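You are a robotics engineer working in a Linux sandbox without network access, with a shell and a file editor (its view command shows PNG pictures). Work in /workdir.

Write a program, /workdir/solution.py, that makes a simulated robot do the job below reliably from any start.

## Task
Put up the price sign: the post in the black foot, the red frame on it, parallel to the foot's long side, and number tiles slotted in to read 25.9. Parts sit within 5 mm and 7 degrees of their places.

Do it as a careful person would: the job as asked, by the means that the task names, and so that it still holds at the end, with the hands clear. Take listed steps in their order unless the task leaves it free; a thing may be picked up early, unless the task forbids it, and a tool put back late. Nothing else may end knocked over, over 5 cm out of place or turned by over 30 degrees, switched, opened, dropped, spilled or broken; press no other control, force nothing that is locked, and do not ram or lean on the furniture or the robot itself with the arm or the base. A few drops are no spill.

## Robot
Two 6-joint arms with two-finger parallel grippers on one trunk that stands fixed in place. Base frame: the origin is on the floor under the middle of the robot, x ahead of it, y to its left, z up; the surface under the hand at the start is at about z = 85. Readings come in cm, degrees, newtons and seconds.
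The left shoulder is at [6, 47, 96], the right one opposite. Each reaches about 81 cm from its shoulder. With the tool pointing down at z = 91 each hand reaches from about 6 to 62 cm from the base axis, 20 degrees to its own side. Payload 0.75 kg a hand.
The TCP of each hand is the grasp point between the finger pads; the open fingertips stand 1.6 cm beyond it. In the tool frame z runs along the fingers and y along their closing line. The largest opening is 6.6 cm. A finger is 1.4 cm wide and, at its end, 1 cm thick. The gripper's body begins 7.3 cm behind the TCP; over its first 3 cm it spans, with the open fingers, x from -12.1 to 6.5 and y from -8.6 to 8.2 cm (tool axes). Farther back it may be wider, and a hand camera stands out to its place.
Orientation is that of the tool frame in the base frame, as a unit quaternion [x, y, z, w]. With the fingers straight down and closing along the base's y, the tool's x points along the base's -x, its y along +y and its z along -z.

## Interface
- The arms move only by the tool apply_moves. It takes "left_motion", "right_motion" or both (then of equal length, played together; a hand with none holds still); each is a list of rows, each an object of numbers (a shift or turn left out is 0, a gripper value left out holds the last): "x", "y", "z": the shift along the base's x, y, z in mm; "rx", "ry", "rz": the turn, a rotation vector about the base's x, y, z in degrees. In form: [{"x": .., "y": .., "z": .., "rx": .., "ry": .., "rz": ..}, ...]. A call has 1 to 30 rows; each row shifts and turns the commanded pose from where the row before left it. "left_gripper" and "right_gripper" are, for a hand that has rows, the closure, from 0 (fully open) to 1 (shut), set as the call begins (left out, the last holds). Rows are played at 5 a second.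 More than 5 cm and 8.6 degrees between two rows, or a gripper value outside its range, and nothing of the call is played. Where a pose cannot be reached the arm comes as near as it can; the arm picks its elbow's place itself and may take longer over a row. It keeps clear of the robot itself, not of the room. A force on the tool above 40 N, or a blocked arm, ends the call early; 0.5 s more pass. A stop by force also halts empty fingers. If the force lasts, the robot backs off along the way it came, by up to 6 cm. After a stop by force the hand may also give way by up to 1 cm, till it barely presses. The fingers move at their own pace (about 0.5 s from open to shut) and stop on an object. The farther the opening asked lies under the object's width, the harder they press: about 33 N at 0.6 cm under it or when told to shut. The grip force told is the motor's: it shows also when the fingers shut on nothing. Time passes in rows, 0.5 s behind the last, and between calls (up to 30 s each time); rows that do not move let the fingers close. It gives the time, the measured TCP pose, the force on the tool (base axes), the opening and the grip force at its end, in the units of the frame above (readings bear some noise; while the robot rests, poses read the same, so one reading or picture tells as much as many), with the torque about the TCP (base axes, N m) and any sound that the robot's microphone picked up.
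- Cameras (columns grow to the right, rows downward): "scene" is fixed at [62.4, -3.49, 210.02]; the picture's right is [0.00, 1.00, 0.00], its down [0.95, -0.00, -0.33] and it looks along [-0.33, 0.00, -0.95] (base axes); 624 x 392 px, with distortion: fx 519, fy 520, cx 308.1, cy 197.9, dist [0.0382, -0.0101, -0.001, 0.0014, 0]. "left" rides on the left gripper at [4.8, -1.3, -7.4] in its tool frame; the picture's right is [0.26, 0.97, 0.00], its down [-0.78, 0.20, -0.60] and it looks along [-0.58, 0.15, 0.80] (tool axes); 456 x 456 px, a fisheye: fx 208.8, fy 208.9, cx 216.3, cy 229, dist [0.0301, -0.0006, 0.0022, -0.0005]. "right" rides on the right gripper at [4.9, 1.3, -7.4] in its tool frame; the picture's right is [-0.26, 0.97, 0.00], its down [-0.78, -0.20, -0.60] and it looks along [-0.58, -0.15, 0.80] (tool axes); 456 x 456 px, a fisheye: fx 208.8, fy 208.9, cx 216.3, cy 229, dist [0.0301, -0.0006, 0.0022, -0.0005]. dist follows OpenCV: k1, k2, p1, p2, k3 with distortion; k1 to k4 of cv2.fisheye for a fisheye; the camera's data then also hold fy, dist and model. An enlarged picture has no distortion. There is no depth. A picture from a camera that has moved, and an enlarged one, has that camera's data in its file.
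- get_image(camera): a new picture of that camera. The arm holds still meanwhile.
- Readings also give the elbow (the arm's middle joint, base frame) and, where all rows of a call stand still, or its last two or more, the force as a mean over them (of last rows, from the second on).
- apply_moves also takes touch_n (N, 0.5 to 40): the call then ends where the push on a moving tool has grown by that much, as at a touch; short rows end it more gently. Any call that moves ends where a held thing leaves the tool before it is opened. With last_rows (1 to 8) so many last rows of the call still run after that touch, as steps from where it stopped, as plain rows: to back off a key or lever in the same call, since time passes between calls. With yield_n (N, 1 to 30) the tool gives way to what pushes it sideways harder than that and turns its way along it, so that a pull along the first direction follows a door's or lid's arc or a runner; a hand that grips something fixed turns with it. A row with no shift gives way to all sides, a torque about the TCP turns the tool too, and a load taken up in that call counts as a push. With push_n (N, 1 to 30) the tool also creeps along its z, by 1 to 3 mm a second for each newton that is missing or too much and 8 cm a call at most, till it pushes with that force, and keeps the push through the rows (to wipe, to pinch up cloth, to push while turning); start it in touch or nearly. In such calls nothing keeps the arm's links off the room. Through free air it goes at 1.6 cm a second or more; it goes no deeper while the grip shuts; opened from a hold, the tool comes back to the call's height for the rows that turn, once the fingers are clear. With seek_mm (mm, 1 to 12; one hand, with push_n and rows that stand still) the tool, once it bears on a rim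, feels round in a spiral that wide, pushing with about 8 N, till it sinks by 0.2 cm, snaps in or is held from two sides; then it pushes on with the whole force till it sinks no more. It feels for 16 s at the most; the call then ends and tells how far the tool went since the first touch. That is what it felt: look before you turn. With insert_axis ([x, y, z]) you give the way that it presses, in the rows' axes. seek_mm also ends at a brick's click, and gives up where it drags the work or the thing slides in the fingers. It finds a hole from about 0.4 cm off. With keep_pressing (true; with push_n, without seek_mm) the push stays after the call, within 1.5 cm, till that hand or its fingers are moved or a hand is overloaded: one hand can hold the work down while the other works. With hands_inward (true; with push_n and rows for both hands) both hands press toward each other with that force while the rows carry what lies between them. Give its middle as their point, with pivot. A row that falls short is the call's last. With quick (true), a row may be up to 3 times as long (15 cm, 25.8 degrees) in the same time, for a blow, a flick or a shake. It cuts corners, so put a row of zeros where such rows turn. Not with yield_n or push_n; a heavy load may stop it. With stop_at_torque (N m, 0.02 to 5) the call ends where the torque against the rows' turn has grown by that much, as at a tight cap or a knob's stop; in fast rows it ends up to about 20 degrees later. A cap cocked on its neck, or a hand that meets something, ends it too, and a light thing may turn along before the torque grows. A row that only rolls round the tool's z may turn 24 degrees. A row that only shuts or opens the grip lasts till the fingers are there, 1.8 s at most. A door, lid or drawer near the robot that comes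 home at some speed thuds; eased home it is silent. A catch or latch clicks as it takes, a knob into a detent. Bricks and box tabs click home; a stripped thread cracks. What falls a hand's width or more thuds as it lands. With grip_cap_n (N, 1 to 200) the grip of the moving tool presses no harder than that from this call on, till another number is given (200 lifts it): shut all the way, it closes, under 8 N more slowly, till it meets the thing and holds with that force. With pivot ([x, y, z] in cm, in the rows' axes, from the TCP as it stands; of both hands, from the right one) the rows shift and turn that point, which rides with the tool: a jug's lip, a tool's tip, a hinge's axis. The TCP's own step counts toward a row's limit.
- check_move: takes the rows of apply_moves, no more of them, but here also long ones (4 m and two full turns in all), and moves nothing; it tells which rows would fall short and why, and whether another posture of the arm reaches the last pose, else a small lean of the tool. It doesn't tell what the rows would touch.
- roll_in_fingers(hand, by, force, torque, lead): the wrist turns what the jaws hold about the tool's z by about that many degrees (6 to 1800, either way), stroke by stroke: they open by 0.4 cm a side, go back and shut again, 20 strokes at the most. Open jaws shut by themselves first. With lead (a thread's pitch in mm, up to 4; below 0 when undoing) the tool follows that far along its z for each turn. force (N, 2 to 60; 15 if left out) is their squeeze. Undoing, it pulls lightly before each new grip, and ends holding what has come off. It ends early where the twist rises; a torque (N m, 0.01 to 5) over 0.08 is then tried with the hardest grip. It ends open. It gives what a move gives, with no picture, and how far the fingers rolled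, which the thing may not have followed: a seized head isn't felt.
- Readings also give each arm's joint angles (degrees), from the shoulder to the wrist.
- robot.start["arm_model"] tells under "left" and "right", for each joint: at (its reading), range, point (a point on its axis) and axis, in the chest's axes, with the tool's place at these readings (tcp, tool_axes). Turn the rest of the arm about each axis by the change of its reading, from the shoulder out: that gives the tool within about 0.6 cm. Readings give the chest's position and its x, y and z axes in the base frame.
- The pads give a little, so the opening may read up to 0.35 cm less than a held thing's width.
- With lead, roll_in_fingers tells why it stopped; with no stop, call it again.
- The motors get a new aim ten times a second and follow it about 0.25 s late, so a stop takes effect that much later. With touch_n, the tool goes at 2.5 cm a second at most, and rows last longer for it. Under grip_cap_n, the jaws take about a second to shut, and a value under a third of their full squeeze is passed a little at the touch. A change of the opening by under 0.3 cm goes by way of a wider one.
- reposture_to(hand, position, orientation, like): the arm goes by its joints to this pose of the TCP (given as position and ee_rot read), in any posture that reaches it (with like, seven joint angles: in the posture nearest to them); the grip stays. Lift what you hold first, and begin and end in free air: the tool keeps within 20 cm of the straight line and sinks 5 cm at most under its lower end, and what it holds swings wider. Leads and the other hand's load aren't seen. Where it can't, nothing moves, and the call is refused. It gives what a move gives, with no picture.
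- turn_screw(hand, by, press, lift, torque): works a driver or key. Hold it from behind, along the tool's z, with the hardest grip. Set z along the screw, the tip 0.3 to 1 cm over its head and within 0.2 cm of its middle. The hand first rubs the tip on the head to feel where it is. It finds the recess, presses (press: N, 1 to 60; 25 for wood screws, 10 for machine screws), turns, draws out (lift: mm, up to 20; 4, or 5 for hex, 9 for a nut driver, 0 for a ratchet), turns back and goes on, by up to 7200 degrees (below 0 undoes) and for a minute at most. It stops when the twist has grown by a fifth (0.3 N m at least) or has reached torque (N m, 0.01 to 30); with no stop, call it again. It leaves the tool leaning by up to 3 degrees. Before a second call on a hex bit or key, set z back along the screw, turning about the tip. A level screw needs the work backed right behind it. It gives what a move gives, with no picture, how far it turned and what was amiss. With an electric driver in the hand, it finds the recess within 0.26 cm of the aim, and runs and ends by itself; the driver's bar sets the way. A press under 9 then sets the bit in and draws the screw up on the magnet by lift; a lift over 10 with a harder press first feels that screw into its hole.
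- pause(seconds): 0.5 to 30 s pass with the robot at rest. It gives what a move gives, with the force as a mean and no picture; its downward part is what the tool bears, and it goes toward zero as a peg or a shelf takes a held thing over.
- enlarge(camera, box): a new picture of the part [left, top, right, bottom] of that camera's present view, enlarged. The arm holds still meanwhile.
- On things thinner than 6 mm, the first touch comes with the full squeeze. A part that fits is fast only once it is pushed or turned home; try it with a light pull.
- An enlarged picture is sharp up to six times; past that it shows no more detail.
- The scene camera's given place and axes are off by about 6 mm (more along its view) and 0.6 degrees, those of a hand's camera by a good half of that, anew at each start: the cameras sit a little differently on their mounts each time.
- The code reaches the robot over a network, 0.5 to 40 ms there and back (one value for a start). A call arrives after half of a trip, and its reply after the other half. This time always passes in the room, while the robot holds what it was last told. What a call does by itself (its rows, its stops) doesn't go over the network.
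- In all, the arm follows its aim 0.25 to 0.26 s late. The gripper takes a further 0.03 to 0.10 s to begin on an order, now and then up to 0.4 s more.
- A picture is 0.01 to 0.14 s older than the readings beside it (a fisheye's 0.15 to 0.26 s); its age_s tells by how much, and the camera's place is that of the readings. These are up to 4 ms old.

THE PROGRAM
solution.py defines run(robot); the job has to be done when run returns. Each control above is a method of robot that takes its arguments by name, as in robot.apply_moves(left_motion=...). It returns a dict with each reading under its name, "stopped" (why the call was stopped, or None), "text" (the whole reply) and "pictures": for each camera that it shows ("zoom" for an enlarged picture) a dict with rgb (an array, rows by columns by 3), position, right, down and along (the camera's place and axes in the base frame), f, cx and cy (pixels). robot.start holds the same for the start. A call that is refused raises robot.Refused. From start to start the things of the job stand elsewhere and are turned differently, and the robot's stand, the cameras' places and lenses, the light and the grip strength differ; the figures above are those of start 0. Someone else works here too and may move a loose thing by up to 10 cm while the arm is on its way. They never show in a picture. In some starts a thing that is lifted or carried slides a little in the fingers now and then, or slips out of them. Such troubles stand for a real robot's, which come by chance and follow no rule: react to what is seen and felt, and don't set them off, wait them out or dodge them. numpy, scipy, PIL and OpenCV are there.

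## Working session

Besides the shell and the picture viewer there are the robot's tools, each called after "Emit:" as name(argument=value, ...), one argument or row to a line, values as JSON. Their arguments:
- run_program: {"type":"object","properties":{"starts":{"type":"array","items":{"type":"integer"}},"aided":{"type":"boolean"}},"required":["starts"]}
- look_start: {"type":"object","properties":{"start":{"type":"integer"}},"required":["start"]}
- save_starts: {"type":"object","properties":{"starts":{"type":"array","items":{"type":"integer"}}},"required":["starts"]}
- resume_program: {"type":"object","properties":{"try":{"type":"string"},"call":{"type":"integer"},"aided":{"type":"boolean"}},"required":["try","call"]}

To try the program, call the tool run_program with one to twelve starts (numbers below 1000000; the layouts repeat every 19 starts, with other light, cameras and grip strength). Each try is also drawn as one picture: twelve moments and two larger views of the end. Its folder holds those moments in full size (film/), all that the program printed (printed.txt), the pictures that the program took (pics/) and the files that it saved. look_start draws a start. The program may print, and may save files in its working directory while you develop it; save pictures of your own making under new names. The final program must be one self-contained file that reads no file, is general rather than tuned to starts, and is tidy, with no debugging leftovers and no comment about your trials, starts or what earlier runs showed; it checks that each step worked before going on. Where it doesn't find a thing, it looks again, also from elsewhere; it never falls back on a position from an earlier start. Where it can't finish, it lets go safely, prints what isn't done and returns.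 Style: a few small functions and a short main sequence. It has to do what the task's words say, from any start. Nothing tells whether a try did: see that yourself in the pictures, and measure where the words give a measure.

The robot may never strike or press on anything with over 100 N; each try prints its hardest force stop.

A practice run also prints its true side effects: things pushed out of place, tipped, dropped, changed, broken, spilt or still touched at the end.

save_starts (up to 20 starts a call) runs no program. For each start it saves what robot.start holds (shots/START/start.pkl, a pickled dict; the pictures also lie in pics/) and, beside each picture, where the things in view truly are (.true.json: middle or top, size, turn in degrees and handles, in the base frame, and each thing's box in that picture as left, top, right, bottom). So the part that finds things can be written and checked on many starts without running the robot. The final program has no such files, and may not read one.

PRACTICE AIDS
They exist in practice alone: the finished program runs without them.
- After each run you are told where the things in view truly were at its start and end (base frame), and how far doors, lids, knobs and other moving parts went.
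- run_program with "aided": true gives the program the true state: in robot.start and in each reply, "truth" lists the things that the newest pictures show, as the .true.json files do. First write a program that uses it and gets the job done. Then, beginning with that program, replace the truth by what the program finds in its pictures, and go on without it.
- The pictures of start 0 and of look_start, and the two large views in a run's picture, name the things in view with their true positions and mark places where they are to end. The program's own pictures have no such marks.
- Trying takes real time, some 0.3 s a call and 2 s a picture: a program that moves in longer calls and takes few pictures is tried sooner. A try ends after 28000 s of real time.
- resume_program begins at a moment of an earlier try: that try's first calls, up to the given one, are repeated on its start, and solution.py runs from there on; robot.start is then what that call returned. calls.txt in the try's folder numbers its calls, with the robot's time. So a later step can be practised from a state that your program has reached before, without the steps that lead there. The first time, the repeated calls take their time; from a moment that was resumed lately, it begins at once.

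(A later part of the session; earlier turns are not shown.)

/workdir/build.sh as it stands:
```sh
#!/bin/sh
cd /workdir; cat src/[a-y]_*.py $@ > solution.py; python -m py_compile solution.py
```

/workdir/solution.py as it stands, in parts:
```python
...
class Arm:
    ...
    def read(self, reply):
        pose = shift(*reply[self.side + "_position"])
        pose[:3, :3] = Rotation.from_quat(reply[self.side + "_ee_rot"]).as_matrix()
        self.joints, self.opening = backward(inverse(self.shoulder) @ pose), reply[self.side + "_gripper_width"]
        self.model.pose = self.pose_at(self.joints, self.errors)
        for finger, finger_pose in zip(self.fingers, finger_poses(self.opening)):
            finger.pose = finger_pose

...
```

```bash
cd /workdir && cat src/f_bench.py src/g_plan.py
```

```text
# ---------------------------------------------------------------- what is known of the bench, and looking at it

SLIP = [0.6, 0.015, 0.6, 0.6, 4, 0.5]  # how far a held part may have moved in the fingers
GREAT_SLIP = [1.2, 0.015, 1.2, 0.6, 20, 0.5]  # the same, after a knock
PLAY = {POST: [0, 0, 0, 1.1, 1.1, 0], FRAME: [0, 0, 0, 1, 1, 2.5]}  # how far a part may lean in its seat
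STRAY = [0.7, 0.3, 0.7, 4, 4, 4]  # how far a fallen part may be from lying flat where it was seen
NO_MATCH = 0.45  # the share of a part's edges that a picture may show by chance
NOWHERE = Body("nowhere", pose=shift(z=-1e3))  # carries a part that is lost


class Bench:
    """The arms and the parts, as far as they are known.

    bare is the free patch of the bench, digits are the price's tiles, facing is the frame's turn on the foot,
    and errand holds the seats that the part in hand may go to and the one that it came from.
    """

    def __init__(self, robot):
        self.arms, self.scene = [Arm(robot, "left"), Arm(robot, "right")], Camera(robot, "scene")
        self.foot, self.frame, self.holder = Body("foot", FOOT), Body("frame", FRAME), Body("holder", HOLDER)
        self.post = Body("post", POST, self.holder, shift(*POST_POCKET, 0.6))
        self.tiles = [Body("tile", TILE, self.holder, shift(x, y, 0.6)) for x, y in POCKETS]
        self.parts = [self.foot, self.frame, self.holder, self.post, *self.tiles]
        self.bodies = self.parts + self.arms[0].bodies + self.arms[1].bodies
        self.bare, self.digits, self.facing, self.errand, self.setbacks = None, [], 0, None, 0
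        self.scene.home, self.random = self.scene.pose, np.random.default_rng(0)

    def on(self, *bases):
        return [part for part in self.parts if part.rides_on(bases)]

    def standing(self):
        """The parts that rest on the bench itself."""
        return [part for part in self.parts if part.parent is None]

    def in_place(self, part):
        return part.root is self.foot and part.home is not None

    def loose(self, base):
        """The play of the parts on a base; the post stands upright till it bears the frame."""
        if lies(base):
            return {base: STRAY}
        return {part: PLAY[part.shape] for part in (self.post, self.frame) if self.post.root is self.frame.root is base}

    def whims(self, size):
        """Random extra costs, so that after a setback other ways are tried."""
        return self.random.uniform(0, 0.1 * self.setbacks, size)

    def other(self, arm):
        return self.arms[arm is self.arms[0]]


def calibrate(arm):
    """Find how the hand's camera sits, by the open fingers before two backgrounds."""
    camera, tips = arm.camera, apply(arm.hand.world, [[0.3, -4, 0], [0.3, 4, 0]])
    pictures = [camera.first, camera.whole(), camera.zoom(around(tips, 1.8))]
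    brightest = np.maximum(pictures[0].rgb, pictures[1].rgb)
    outlines = Picture({**camera.first.data, "rgb": np.maximum(brightest, 0.3 * np.percentile(brightest, 90))}, camera)
    best_fit([outlines], arm.fingers, {camera: [0.3, 0.3, 0.3, 0.35, 0.35, 0.35]}, arm.fingers)
    fit(pictures, arm.fingers, {camera: [0.1, 0.1, 0.1, 0.2, 0.2, 0.2]}, search=False)


def park(arm):
    """Tuck the hand in before its shoulder, out of the scene camera's way."""
    side = np.sign(arm.shoulder[1, 3])
    goal = shift(19, 49 * side, 112) @ tool(90 * side, 0)
    if misfit(arm.hand.world, goal) > 4:
        arm.travel(goal)


def guesses(bench, whole, root):
    """The poses to try for a part: where it was last seen, then where its colours put it, lying or upright."""
    last, stands = root.pose, root is not bench.post
    if bench.bare and (stands or lies(root)):
        yield last
    for rest in ([LYING[root.shape]] if bench.bare and root.shape in LYING else []) + [np.eye(4)] * stands:
        root.pose = likely_pose(whole, root, bench.on(root), rest, bench.bare)
        yield turned_round(root) if bench.bare and root.pose[:3, 0] @ last[:3, 0] < 0 else root.pose


def find(bench, whole, root):
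    """Find a part, with what it carries, on the bench in a camera's picture; tell how well it matches."""
    bodies, before = bench.on(root), poses_of([root, bench.scene])
    found = [(NO_MATCH, before)]
    for root.pose in guesses(bench, whole, root):
        close = whole.camera.zoom(corners_of(bodies, 4.5))
        free = {root: STRAY if lies(root) else [1, 1, 0, 0, 0, 4], bench.scene: [0, 0, 1.5, 0, 0, 0]}
        share = best_fit([close], bodies, free, bench.bodies)
        if lies(root) and min(gap_between(root, other) for other in bench.standing() if other is not root) < -0.35:
            share = -1.0
        elif root is bench.frame and lies(root):
            tell_sides(close, root)
        for root.pose in [root.pose] if bench.bare else [root.pose, turned_round(root)]:
            found.append(((share + agreement([close], [root], bench.bodies)) / 2, poses_of(free)))
        restore(before)
        if found[-1][0] > 0.9:
            break
    return keep_best(found)


def overview(bench, arm, roots):
    """A picture from a hand over the bench, with the hand placed by the parts that ride on the roots."""
    arm.travel(shift(27, arm.shoulder[1, 3] / 3, 113) @ tool(0, 20))
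    arm.rest()
    picture = arm.camera.whole()
    if roots and best_fit([picture], bench.on(*roots), {arm.hand: arm.doubt()}, bench.bodies) < NO_MATCH:
        arm.hand.pose = np.eye(4)
    return picture


def search(bench, whole, roots):
    """Look for parts in the scene's picture and, while a match is poor, from each free hand over the bench."""
    found = {root: [(find(bench, whole, root), poses_of([root]))] for root in roots}
    for arm in bench.arms:
        poor = [root for root in roots if keep_best(found[root]) < 0.78]
        if poor and not arm.held:
            near = overview(bench, arm, [root for root in bench.standing() if root not in poor])
            for root in poor:
                found[root].append((find(bench, near, root), poses_of([root])))
            arm.hand.pose = np.eye(4)
            park(arm)
    if missing := [root.name for root in roots if keep_best(found[root]) <= NO_MATCH]:
        raise Trouble(f"the {missing[0]} is not found")


def tell_sides(picture, frame):
    """Tell which way round the frame lies, by its inner edges and by the currency sign."""
    found, ends = [], (np.eye(4), shift(z=7.7) @ turn(y=180))
    for frame.pose in [pose @ end for pose in (frame.pose, turned_round(frame)) for end in ends]:
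        best_fit([picture], [frame], {frame: STRAY}, [], tries=3)
        face_is_right = shows_yen(picture, frame) == (frame.pose[2, 1] < 0)
        found.append((agreement([picture], [frame], inner=True) + face_is_right, poses_of([frame])))
    keep_best(found)


def turned_round(part):
    """The pose in which a part, or the holder's set of tiles, covers the same ground end for end."""
    return part.pose @ shift(x=3.8 * (part.shape is HOLDER)) @ turn(z=180)


def survey(bench):
    """With the arms aside, find everything that stands on the bench."""
    for arm in bench.arms:
        park(arm)
    whole = bench.scene.whole()
    search(bench, whole, bench.standing())
    bench.bare = bench.bare or bare_patch(whole, corners_of(bench.parts))


def locate(bench, arm, base):
    """Correct the arm's hand by a whole picture of the base and what lies round it."""
    picture, free = arm.camera.whole(), {arm.hand: arm.doubt(), **bench.loose(base)}
    expected = poses_of(free)
    if best_fit([picture], bench.on(base), free, bench.bodies, 7, bench.on(*bench.standing())) < 0.5:
        restore(expected)
        if bench.setbacks > 1:
            arm.forget()
        raise Trouble(f"the {base.name} is not where it was")
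    return picture


def look(bench, arm, base, focus):
    """Locate the hand, then refine it by a close picture of the focus, which is returned."""
    arm.rest()
    pictures = [locate(bench, arm, base), arm.camera.zoom(focus)]
    fit(pictures, bench.on(base), {arm.hand: arm.doubt(), **bench.loose(base)}, bench.bodies, search=False)
    return pictures[-1]


def look_at_load(bench, arm, seat):
    """Find with both hands' cameras how the held part lies to its seat."""
    watcher, part, base = bench.other(arm), arm.held, bench.on(seat.root)
    watcher.rest()
    arm.rest()
    pictures = [locate(bench, watcher, seat.root), arm.camera.whole()]
    hand, grip = {arm.hand: arm.doubt()}, {arm.grip: SLIP}
    expected, found = poses_of([arm.hand, arm.grip]), []
    for steps in ([(pictures, [*base, part, *arm.fingers], hand)],
                  [(pictures, [*base, *arm.fingers], hand), (pictures, [part], grip)],
                  [(pictures[1:], [part], grip), (pictures, [*base, part, *arm.fingers], hand)]):
        restore(expected)
        for step in steps:
            fit(*step, bench.bodies)
        fit(pictures, [*base, part], hand | grip, bench.bodies, search=False)
        found.append((min(agreement(pictures, bodies, bench.bodies) for bodies in (base, [part])), poses_of(expected)))
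        if found[-1][0] > 0.75:
            break
    keep_best(found)
    focus = np.vstack([around(apply(seat.world, [0, 0, seat.depth]), 3.5), corners_of([part], 0.5)])
    pictures += [watcher.camera.zoom(focus), arm.camera.zoom(focus)]
    free = hand | grip | {watcher.hand: watcher.doubt()} | bench.loose(seat.root)
    fit(pictures, [*base, part], free, bench.bodies, search=False)
    for slip, judges, needed in ((SLIP, pictures[2:3], 0.85), (GREAT_SLIP, pictures, 0.7)):
        if agreement(judges, [part], bench.bodies) < needed:
            best_fit(pictures, [part], {arm.grip: slip}, bench.bodies, tries=8)
            arm.grip.home = in_plane(arm.grip.pose)
            fit(pictures, [*base, part], free, bench.bodies, search=False)


def in_plane(pose):
    """What is left of a pose in the hand once it is confined to the plane between the pads."""
    return from_vector(to_vector(pose) * [1, 0, 1, 0, 1, 0])


# ---------------------------------------------------------------- choosing grasps, viewpoints and the foot's place

def pinches(spots, tilts):
    """Hand poses, in a part's axes, whose pads meet at the spots (x, z, heading)."""
    return np.array([shift(x, 0, z) @ tool(heading, tilt) @ shift(-0.3, 0, -0.9)
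                     for x, z, heading in spots for tilt in tilts])


def pinches_from_above(shape, spots):
    """Hand poses for a part that lies on either face, at spots (x, z, heading) in the axes of its resting pose."""
    poses = inverse(LYING[shape]) @ pinches(spots, range(-20, 55, 10))
    return np.vstack([poses, turn(z=180) @ poses])


SIDES = (0, 90, 180, 270)
EASY, TOO_HARD = 0.3, 1.3
WIDTHS = {FOOT: (2.7, 2.7, 0), POST: (1.6, 1.6, 0), FRAME: (0, 1.15, 3), TILE: (0, 0.4, 0)}  # gripped along x, y, z
GRASPS = {FOOT: pinches([(0, 2.8, heading) for heading in SIDES], range(0, 50, 5)),
          POST: pinches([(0, 9.0, heading) for heading in SIDES], range(20, 65, 5)),
          FRAME: pinches([(x, 5.3, heading) for x in (-7.1, -1.1, 3.66, 8.2) for heading in (0, 180)], range(0, 75, 5)),
          TILE: pinches([(-0.6, 5.7, 0), (0.6, 5.7, 180)], range(10, 55, 5))}
RESCUES = {POST: pinches_from_above(POST, [(x, 1.5, heading) for x in (-4.6, -3, 3, 4.6) for heading in (0, 180)]),
           FRAME: pinches_from_above(FRAME, [(x, 2.5, heading) for x in (-3.3, 3.3) for heading in (0, 180)])}


def width_of(part, grasp):
    return np.abs(grasp[:3, 1]) @ WIDTHS[part.shape]


class Seat(Body):
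    """Where a part belongs; it goes in by depth if it is lined up within slack."""

    def __init__(self, parent, pose, depth=0.0, slack=0.3):
        super().__init__("seat", None, parent, pose)
        self.depth, self.slack = depth, slack

    def above(self, height):
        return shift(z=height) @ self.world @ shift(z=self.depth)

    def take(self, part):
        part.parent, part.pose, part.home = self.parent, self.pose, self.pose if self.parent else None


def seats_of(bench, part):
    """The seats that would do for a part: the post fits four ways round."""
    if part is bench.post:
        return [Seat(bench.foot, shift(z=1.2) @ turn(z=side), 2.6, 0.2) for side in SIDES]
    if part is bench.frame:
        return [Seat(bench.post, turn(z=bench.facing - yaw_of(bench.post.pose)) @ shift(z=8.65), 2.35, 0.1)]
    return [Seat(bench.frame, shift(SLOTS[bench.digits.index(part)], 0, 3), 4.7, 0.1)]


def next_part(bench):
    """The post, the frame, then the tiles from the far end, so that the hand need not reach over one."""
    def nearness(tile):
        arm = min(bench.arms, key=lambda arm: np.linalg.norm((arm.shoulder - bench.holder.world)[:3, 3]))
        return -np.linalg.norm((arm.shoulder - seats_of(bench, tile)[0].world)[:3, 3])

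    order = [bench.post, bench.frame, *sorted(bench.digits, key=nearness)]
    return next((part for part in order if not bench.in_place(part)), None)


def hand_at(pose, opening):
    palm = Body("hand", PALM, pose=pose)
    return [palm] + [Body("finger", FINGER, palm, finger) for finger in finger_poses(opening)]


def fits(bench, part, pose, grasp):
    """Whether there is room for a hand that holds the part at that pose."""
    palm, *fingers = hand_at(pose @ grasp, width_of(part, grasp) + 1.5)
    others = [other for other in bench.parts if not other.rides_on([part])]
    x, _, z = corners_of([palm]).T
    return ((z > BENCH + np.clip(7 + x - bench.bare[1][0], 2.5, 10)).all()
            and all(gap_between(palm, other) > 0.35 for other in [Body("part", part.shape, pose=pose), *others])
            and all(gap_between(finger, other) > 0.05 for finger in fingers for other in others))


def efforts(bench, part, grasps, seat):
    """For each arm and grasp, how hard it is to take the part up and to bring it to the seat."""
    stations = np.array([part.world, shift(z=4) @ part.world, seat.world, seat.above(2)])
    poses = stations[:, None] @ grasps
    downward = -poses[..., 2, 2]
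    off_middle = np.linalg.norm(grasps[:, :3, 3] - [0, 0, 5.5], axis=1)
    price = 0.003 * np.abs(np.degrees(np.arccos(downward[0].clip(-1, 1))) - 30) + 0.015 * off_middle
    strains = np.array([arm.strain(poses.reshape(-1, 4, 4)).reshape(downward.shape).max(axis=0) for arm in bench.arms])
    return np.where(downward.min(axis=0) > -0.1, strains ** 4 + price, np.inf)


def choose_grasp(bench, part, seats, limit=1.2 * TOO_HARD):
    """The easiest way to bring a part to a seat with room for the hand: its effort, arm, grasp and seat."""
    grasps = (RESCUES if lies(part) else GRASPS)[part.shape]
    if lies(part):
        grasps = grasps[grasps[:, 1, 2] * part.world[2, 1] < 0]
    table = np.array([efforts(bench, part, grasps, seat) for seat in seats])
    order = np.argsort(table + bench.whims(table.shape), axis=None)
    for seat, arm, grasp in zip(*np.unravel_index(order[table.flat[order] <= limit], table.shape)):
        if all(fits(bench, part, pose, grasps[grasp]) for pose in (part.world, seats[seat].world)):
            return table[seat, arm, grasp], bench.arms[arm], grasps[grasp], seats[seat]
    raise Trouble(f"no hand can bring the {part.name} to its place")


def between(start, end, share):
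    """A pose on the way from one place on the bench to another."""
    return shift(*(share * (end - start)[:3, 3])) @ start @ turn(z=share * yaw_of(inverse(start) @ end))


def has_room(bench, part, place):
    """Whether the part can stand at the place; the foot, which is too heavy to lift, has to slide there."""
    way = [between(part.pose, place, share) for share in (0.25, 0.5, 0.75) if part is bench.foot] + [place]
    return all(gap_between(Body("ghost", part.shape, pose=pose), other) > (0.8 if part is bench.foot else 2.5)
               for pose in way for other in bench.standing() if other is not part)


def moves_of(bench, part, distances, angles):
    """Moves of a part to places nearby on the bare bench, each with a price, the cheapest first."""
    start, moves = part.root.pose, [(0.0, [])]
    here = shift(*start[:3, 3])
    for distance, angle in itertools.product(distances, sorted({*angles, *np.negative(angles)})):
        long_drag = part is bench.foot and (distance > 4 or abs(angle) > 26)
        price = 0.45 + distance / 70 + abs(angle) / 600 + 0.5 * long_drag
        for heading in np.linspace(0, 360, 2 * distance or int(angle != 0), endpoint=False):
            place = here @ turn(z=heading) @ shift(x=distance) @ turn(z=angle - heading) @ inverse(here) @ start
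            corners = apply(place, part.shape.corners)[:, :2]
            overhang = np.maximum(bench.bare[0] - corners.min(axis=0), 0)
            if (overhang < np.ptp(corners, axis=0) / 4 - 0.5).all() and (corners < bench.bare[1] - 1.5).all():
                moves.append((price + 0.2 * overhang.max(), [(part, place)]))
    return sorted(moves, key=lambda option: option[0])


def rehearse(bench, moves, limit, given=None):
    """The greatest effort in building the sign after some moves on the bench; the given part is taken to be no work.

    A fallen frame may go on the post the wrong way round for the tiles, at a price: it can be turned afterwards.
    """
    before, worst, fallen = poses_of(bench.parts), EASY, lies(bench.frame)
    try:
        if given:
            given.pose = NOWHERE.pose
        for part, place in moves:
            if not has_room(bench, part, place):
                return np.inf
            effort, _, _, seat = choose_grasp(bench, part, [Seat(None, place)], limit)
            worst = max(worst, effort)
            seat.take(part)
        while part := next_part(bench):
            seats = seats_of(bench, part)
            effort, _, _, seat = (0, None, None, seats[0]) if part is given else choose_grasp(bench, part, seats, limit)
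            worst = max(worst, effort)
            seat.take(part)
        return worst
    except Trouble:
        return max(worst, limit) + 1 if fallen and bench.in_place(bench.frame) else np.inf
    finally:
        restore(before)


def step_nearer(bench, foot_moves):
    """For when no one move will do: the move that slides the foot nearest to the robot."""
    def distance(pose):
        return np.linalg.norm(pose[:2, 3])

    options = [(distance(place) + 2 * price + 20 * bench.whims(None), place) for price, move in foot_moves
               for foot, place in move if distance(place) < distance(foot.pose) - 1.5]
    for _, place in sorted(options, key=lambda option: option[0]):
        with contextlib.suppress(Trouble):
            if has_room(bench, bench.foot, place) and choose_grasp(bench, bench.foot, [Seat(None, place)], TOO_HARD):
                return [(bench.foot, place)]
    raise Trouble("the arms cannot reach the parts")


def plan_sign(bench):
    """Choose the sign's facing, and the moves of the foot and of a loose part after which the arms reach best."""
    foot, loose = bench.foot, bench.post if lies(bench.post) else bench.frame
    foot_moves = moves_of(bench, foot, () if bench.post.root is foot else range(0, 13, 2), (0, 13, 26, 45, 65, 85))
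    loose_moves = moves_of(bench, loose, (0, 12) if loose.root is loose else (13, 19), range(0, 181, 30))
    least, best = 4.0, None
    for (price, foot_move), bench.facing in itertools.product(foot_moves, (0, 180)):
        bound = price + EASY < least and rehearse(bench, foot_move, min(least - price, TOO_HARD), given=loose)
        for extra, loose_move in loose_moves if bound else ():
            if price + extra + bound >= least:
                break
            cost = price + extra + rehearse(bench, loose_move + foot_move, min(least - price - extra, TOO_HARD))
            if cost < least:
                least, best = cost, (bench.facing, loose_move + foot_move)
    bench.facing, moves = best or (0, step_nearer(bench, foot_moves))
    return moves


def can_go(bench, arm, goal):
    """Whether the open hand is clear of everything at the goal, and of the other hand on the way there."""
    def keeps_off(pose, bodies, margin):
        return all(gap_between(a, b) > margin for a in hand_at(pose, FULL_OPENING) for b in bodies)

    other = bench.other(arm)
    return (corners_of(hand_at(goal, FULL_OPENING))[:, 2].min() > BENCH + 12
            and keeps_off(goal, bench.parts + other.bodies, 4)
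            and all(keeps_off(arm.pose_at(joints, arm.errors), other.bodies + bench.on(other.grip), 2.5)
                    for joints in arm.route(goal)[::-1]))


def go_and_see(bench, arms, point, headings, tilts):
    """Bring a hand to look at the point, about along one of the headings."""
    options = []
    for heading, aside, tilt, distance in itertools.product(headings, range(-60, 61, 10), tilts, (16, 21, 26)):
        pose = shift(*point) @ tool(heading + aside, tilt) @ shift(z=-distance)
        cost = (aside / 50) ** 2 + distance / 30 + 3 * bench.whims(None)
        options += [(cost + max(arm.strain(pose), 0.5) ** 2, arm, pose) for arm in arms]
    for _, arm, pose in sorted(options, key=lambda option: option[0]):
        if can_go(bench, arm, pose):
            arm.set_opening(FULL_OPENING)
            arm.travel(pose)
            return arm
    raise Trouble("there is no place to look from")
```

```bash
cd /workdir && cat src/h_job.py
```

```text
# ---------------------------------------------------------------- the steps

TRIES = 6
NUDGES = 1.3 * np.array([(0, 0), (0, 1), (0, -1), (1, 0), (-1, 0)])


def get_bearings(bench):
    """Let each arm learn its camera's place and its own errors from a first look at the foot."""
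    for arm in bench.arms:
        go_and_see(bench, [arm], bench.foot.world[:3, 3], [bearing((bench.foot.world - arm.shoulder)[:3, 3])], [30])
        calibrate(arm)
        look(bench, arm, bench.foot, corners_of([bench.foot], 2))
        park(arm)


def read_tiles(bench):
    """Find the tiles that bear the price's digits; tiles that show none are taken to face the other way."""
    holder = bench.holder
    try:
        arm = go_and_see(bench, bench.arms, apply(holder.world, [1.9, 0, 5]), [yaw_of(holder.world) + 90], [35])
        picture = look(bench, arm, holder, corners_of(bench.tiles, 1))
        scores = np.array([[resemblance(picture, tile, digit) for tile in bench.tiles] for digit in PRICE])
        if scores.max(axis=1).min() < 0.75 or len(set(scores.argmax(axis=1))) < len(PRICE):
            raise Trouble("the digits cannot be read")
    except Trouble:
        holder.pose = turned_round(holder) if bench.setbacks % 2 else holder.pose
        raise
    bench.digits = [bench.tiles[index] for index in scores.argmax(axis=1)]
    park(arm)


def find_front(bench):
    """Tell the frame's front, which bears the yellow currency sign, from its back."""
    frame = bench.frame
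    yaw, found = yaw_of(frame.world), frame.pose
    arm = go_and_see(bench, bench.arms, apply(frame.world, [0, 0, 4]), [yaw + 90, yaw - 90], [35, 45])
    for frame.pose in (found, turned_round(frame)):
        front_seen = apply(inverse(frame.world), arm.camera.world[:3, 3])[1] < 0
        with contextlib.suppress(Trouble):
            if shows_yen(look(bench, arm, frame, corners_of([frame], 1)), frame) == front_seen:
                return park(arm)
    frame.pose = found
    raise Trouble("the frame's front is not made out")


def take_hold(bench, arm, part, grasp):
    """Come down on a part, looking twice on the way, and grip it."""
    park(bench.other(arm))
    arm.width = width_of(part, grasp)
    arm.set_opening(arm.width + 2.2)
    focus = around((part.world @ grasp)[:3, 3] - [0, 0, 2], 4.5)
    arm.travel(shift(z=4) @ part.world @ grasp @ shift(z=-8))
    look(bench, arm, part.root, focus)
    arm.come_down(shift(z=3.5) @ part.world @ grasp, within=0.5)
    expected = arm.hand.pose
    look(bench, arm, part.root, focus)
    if misfit(arm.hand.pose, expected) > 0.6 + 0.3 * bench.setbacks:
        arm.hand.pose = expected
        raise Trouble(f"the {part.root.name} has moved")
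    arm.come_down(shift(z=0.8 * lies(part)) @ part.world @ grasp, rise=3)
    if lies(part):
        arm.sink((arm.hand.world - part.world @ grasp)[2, 3])
    arm.set_opening(0)
    if not arm.grips_well():
        arm.set_opening(arm.width + 2.2)
        raise Trouble(f"the fingers missed the {part.name}")
    arm.grip.pose = arm.grip.home = in_plane(inverse(arm.hand.world) @ part.world @ grasp)
    arm.held, part.parent, part.pose, part.home = part, arm.grip, inverse(grasp), None


def release(arm, seat):
    """Let go of the held part on its seat and draw the fingers off it."""
    part, arm.held = arm.held, None
    arm.set_opening(arm.width + (1.5 if seat.parent else 3))
    seat.take(part)
    if abs(arm.hand.world[2, 1]) > 0.5:
        arm.follow([arm.hand.world @ shift(z=-0.5 * step) for step in range(1, 8)])
    arm.lift(4.5)


def hand_for(arm, pose):
    """The pose of the hand that brings what it holds to the given pose."""
    return pose @ inverse(arm.held.world) @ arm.hand.world


def press_home(arm, seat):
    """Lower the held part till something stops it; tell how far above the seat it is."""
    return arm.sink((arm.held.world - seat.world)[2, 3])


def line_up(bench, arm, seat):
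    """Bring the held part close over its seat, till a look bears out where it is thought to be."""
    for _ in range(3):
        if not arm.grips_well():
            raise Trouble(f"the {arm.held.name} has slipped")
        arm.come_down(hand_for(arm, seat.above(1.2)), rise=2, within=0.25)
        expected = inverse(seat.world) @ arm.held.world
        look_at_load(bench, arm, seat)
        if misfit(inverse(seat.world) @ arm.held.world, expected) < 3 * seat.slack:
            break


def insert(bench, arm, seat):
    """Put the held part into its seat while the other hand's camera watches from the side."""
    arm.travel(hand_for(arm, seat.above(3.5)))
    heading = bearing(arm.hand.world[:3, :3] @ [-0.3, 0, 1])
    go_and_see(bench, [bench.other(arm)], seat.above(1)[:3, 3], [heading + 90, heading - 90], [50, 60, 40])
    look_at_load(bench, arm, seat)
    for nudge in NUDGES:
        line_up(bench, arm, seat)
        arm.come_down(hand_for(arm, seat.above(0.45) @ shift(*nudge * seat.slack)), rise=2, within=seat.slack)
        if press_home(arm, seat) < 0.4 * seat.depth:
            return release(arm, seat)
        arm.lift((seat.above(2) - arm.held.world)[2, 3])
    raise Trouble(f"the {arm.held.name} does not go in")


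def set_down(arm, seat):
    """Lower the held part onto its seat by feel alone."""
    arm.travel(hand_for(arm, seat.above(3)))
    arm.come_down(hand_for(arm, seat.above(1)), within=0.3)
    press_home(arm, seat)
    release(arm, seat)


def drag(arm, seat):
    """Slide the held part over the bench, bearing some of its weight; a second pull makes up for the arm's give."""
    lead = arm.aims - arm.joints
    try:
        for count, height in ((24, 0.4), (6, 0.0)):
            arm.follow([hand_for(arm, shift(z=height) @ between(arm.held.world, seat.world, share))
                        for share in np.linspace(0, 1, count)])
        arm.play([arm.joints + lead])
    finally:
        release(arm, seat)


def is_seated(bench, arm, part):
    """Whether the arm's camera shows the part on its seat; if it stands proud, it keeps the pose that is seen."""
    try:
        picture = look(bench, arm, part.root, corners_of([part], 1.5))
    except Trouble:
        return False
    seated = agreement([picture], [part], bench.bodies)
    share = best_fit([picture], [part], {part: [0.1, 0.1, 1.5, 1, 0.5, 1]}, bench.bodies, tries=3)
    if (part.pose - part.home)[2, 3] < 0.45 or share < seated + 0.02:
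        part.pose = part.home
    return max(seated, share) > 0.72


def deliver(bench, arm, seat):
    """Bring the held part to the seat, and see that it is there."""
    part = arm.held
    if part is bench.foot:
        return drag(arm, seat)
    if seat.parent is None:
        return set_down(arm, seat)
    insert(bench, arm, seat)
    if not (is_seated(bench, bench.other(arm), part) and part.pose is part.home):
        part.parent = NOWHERE
        raise Trouble(f"the {part.name} is not seen in its place")
    park(bench.other(arm))


def transfer(bench, part, seats):
    """Take a part up and bring it to one of the seats."""
    _, arm, grasp, seat = choose_grasp(bench, part, seats)
    bench.errand = seats, Seat(part.parent, part.pose, 1.8 * bool(part.parent), 0.15)
    take_hold(bench, arm, part, grasp)
    if part is not bench.foot:
        arm.lift(7.5)
    deliver(bench, arm, seat)


def arrange(bench):
    """Move parts on the bench, with a new plan after each move, till the arms can build the sign."""
    for _ in range(TRIES):
        moves = plan_sign(bench)
        if not moves:
            return
        part, place = moves[0]
        transfer(bench, part, [Seat(None, place)])
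        survey(bench)
    raise Trouble("the sign is still out of reach")


def add_part(bench):
    """Put the next part into the sign, once the parts stand so that the arms can finish it."""
    if bench.on(bench.frame) == [bench.frame] and rehearse(bench, [], 1.2 * TOO_HARD) == np.inf:
        bench.frame.home = None
    if lies(bench.post) and rehearse(bench, [], TOO_HARD) == np.inf:
        bench.post.pose = bench.post.pose @ shift(z=11) @ turn(y=180)  # either end goes into the foot
    if not bench.in_place(bench.frame):
        arrange(bench)
    if part := next_part(bench):
        transfer(bench, part, seats_of(bench, part))


def track_down(bench, part):
    """Find a lost part: where it was going, where it came from, or anywhere on the bench."""
    seats, source = bench.errand
    try:
        for seat in (seats[0], source):
            if seat.parent:
                seat.take(part)
                yaw = yaw_of(seat.world)
                arm = go_and_see(bench, bench.arms, seat.above(1)[:3, 3], [yaw + 90, yaw - 90], [50, 40])
                seated = is_seated(bench, arm, part)
                park(arm)
                if seated:
                    part.home = part.home if part.pose is part.home else None
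                    return
        if part.shape not in LYING:
            raise Trouble(f"the {part.name} is lost")
        part.parent, part.pose, part.home = None, source.world, None
        search(bench, bench.scene.whole(), [part])
    except Trouble:
        part.parent = NOWHERE
        raise


def recover(bench):
    """After a setback: see how things stand, and free the hands, onward if the grasp still suits, else back."""
    for arm in sorted(bench.arms, key=lambda arm: bool(arm.held)):
        arm.rest()
        if arm.held and arm.opening < 0.08:
            arm.held.parent, arm.held = NOWHERE, None
        if arm.held and not arm.grips_well():
            set_down(arm, bench.errand[1])
        if not arm.held:
            arm.set_opening(max(arm.opening, 2))
        park(arm)
    survey(bench)
    for part in bench.on(NOWHERE):
        track_down(bench, part)
    for arm in bench.arms:
        if arm.held:
            seats, source = bench.errand
            grasp = inverse(arm.held.world) @ arm.hand.world
            seats = [seat for seat in seats if bench.setbacks % 3 and seat.parent
                     and arm.strain(seat.above(2) @ grasp) < 1.1 and fits(bench, arm.held, seat.world, grasp)]
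            deliver(bench, arm, min(seats, key=lambda seat: arm.strain(seat.world @ grasp), default=source))


def persist(bench, step):
    """Take a step; if it does not work, recover and take it again."""
    for bench.setbacks in range(TRIES):
        try:
            if bench.setbacks:
                recover(bench)
            return step(bench)
        except Trouble as trouble:
            print("Setback:", trouble)
    raise Trouble("too many setbacks")


def withdraw(bench):
    """Put back what a hand still holds, bring both hands aside, and say what is not done."""
    for arm in bench.arms:
        with contextlib.suppress(Trouble):
            if arm.held:
                set_down(arm, bench.errand[1])
        with contextlib.suppress(Trouble):
            if arm.held:
                press_home(arm, bench.errand[1])
                release(arm, bench.errand[1])
            park(arm)
    placed = [bench.in_place(part) for part in (bench.post, bench.frame, *bench.digits)]
    for name, done in itertools.zip_longest(["post", "frame", *(f"tile {digit}" for digit in PRICE)], placed):
        if not done:
            print(f"Not done: the {name} is not in its place")


def run(robot):
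    bench = Bench(robot)
    try:
        for step in (survey, get_bearings, find_front, read_tiles):
            persist(bench, step)
        while next_part(bench):
            persist(bench, add_part)
    except (Trouble, robot.Refused) as trouble:
        print("Giving up:", trouble)
    finally:
        withdraw(bench)
```

```bash
cd /workdir && ./build.sh && wc solution.py && awk 'length>120' solution.py | head && (python -m pyflakes solution.py 2>&1 | head); grep -n "open(\|truth\|pickle\|DROP" solution.py; python - <<'E'
import ast,re
s=open('solution.py').read()
t=ast.parse(s)
names=[n.name for n in ast.walk(t) if isinstance(n,(ast.FunctionDef,ast.ClassDef))]
for n in t.body:
    if isinstance(n,ast.Assign):
        for x in ast.walk(n.targets[0]):
            if isinstance(x,ast.Name): names.append(x.id)
print([n for n in names if len(re.findall(r'\b'+n+r'\b',s))<2])
E
cat summ.py
```

```text
 1519  8874 72836 solution.py
python3.13: No module named pyflakes
[]
import sys,glob,re
for d in sorted(sum((glob.glob(f'/workdir/runs/{a}*') for a in sys.argv[1:]),[])):
    try: L=open(d+'/log.txt').read().split('\n')
    except FileNotFoundError: continue
    print(d.split('/')[-1], 'presses',sum('press' in l for l in L),'loads',sum(' load ' in l for l in L), L[-2])
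    for l in L:
        low=[min(map(int,m.split('/'))) for m in re.findall(r' (\d+(?:/\d+)+)',l)]
        m=re.search(r'true-est \[(.*?)\]',l); err=max(abs(float(v)) for v in m.group(1).split()[:2]) if m else 0
        g=re.search(r'grip \[(.*?)\]',l); g=[abs(float(v)) for v in g.group(1).split()] if g else [0]*6
        if any(k in l for k in('TROUBLE','TEXT')) or ('PLAN' in l and '[]' not in l) or (low and min(low)<40) or err>0.2 or max(g[:3])>0.4 or max(g[3:])>2.5: print('   ',l[:210])
```

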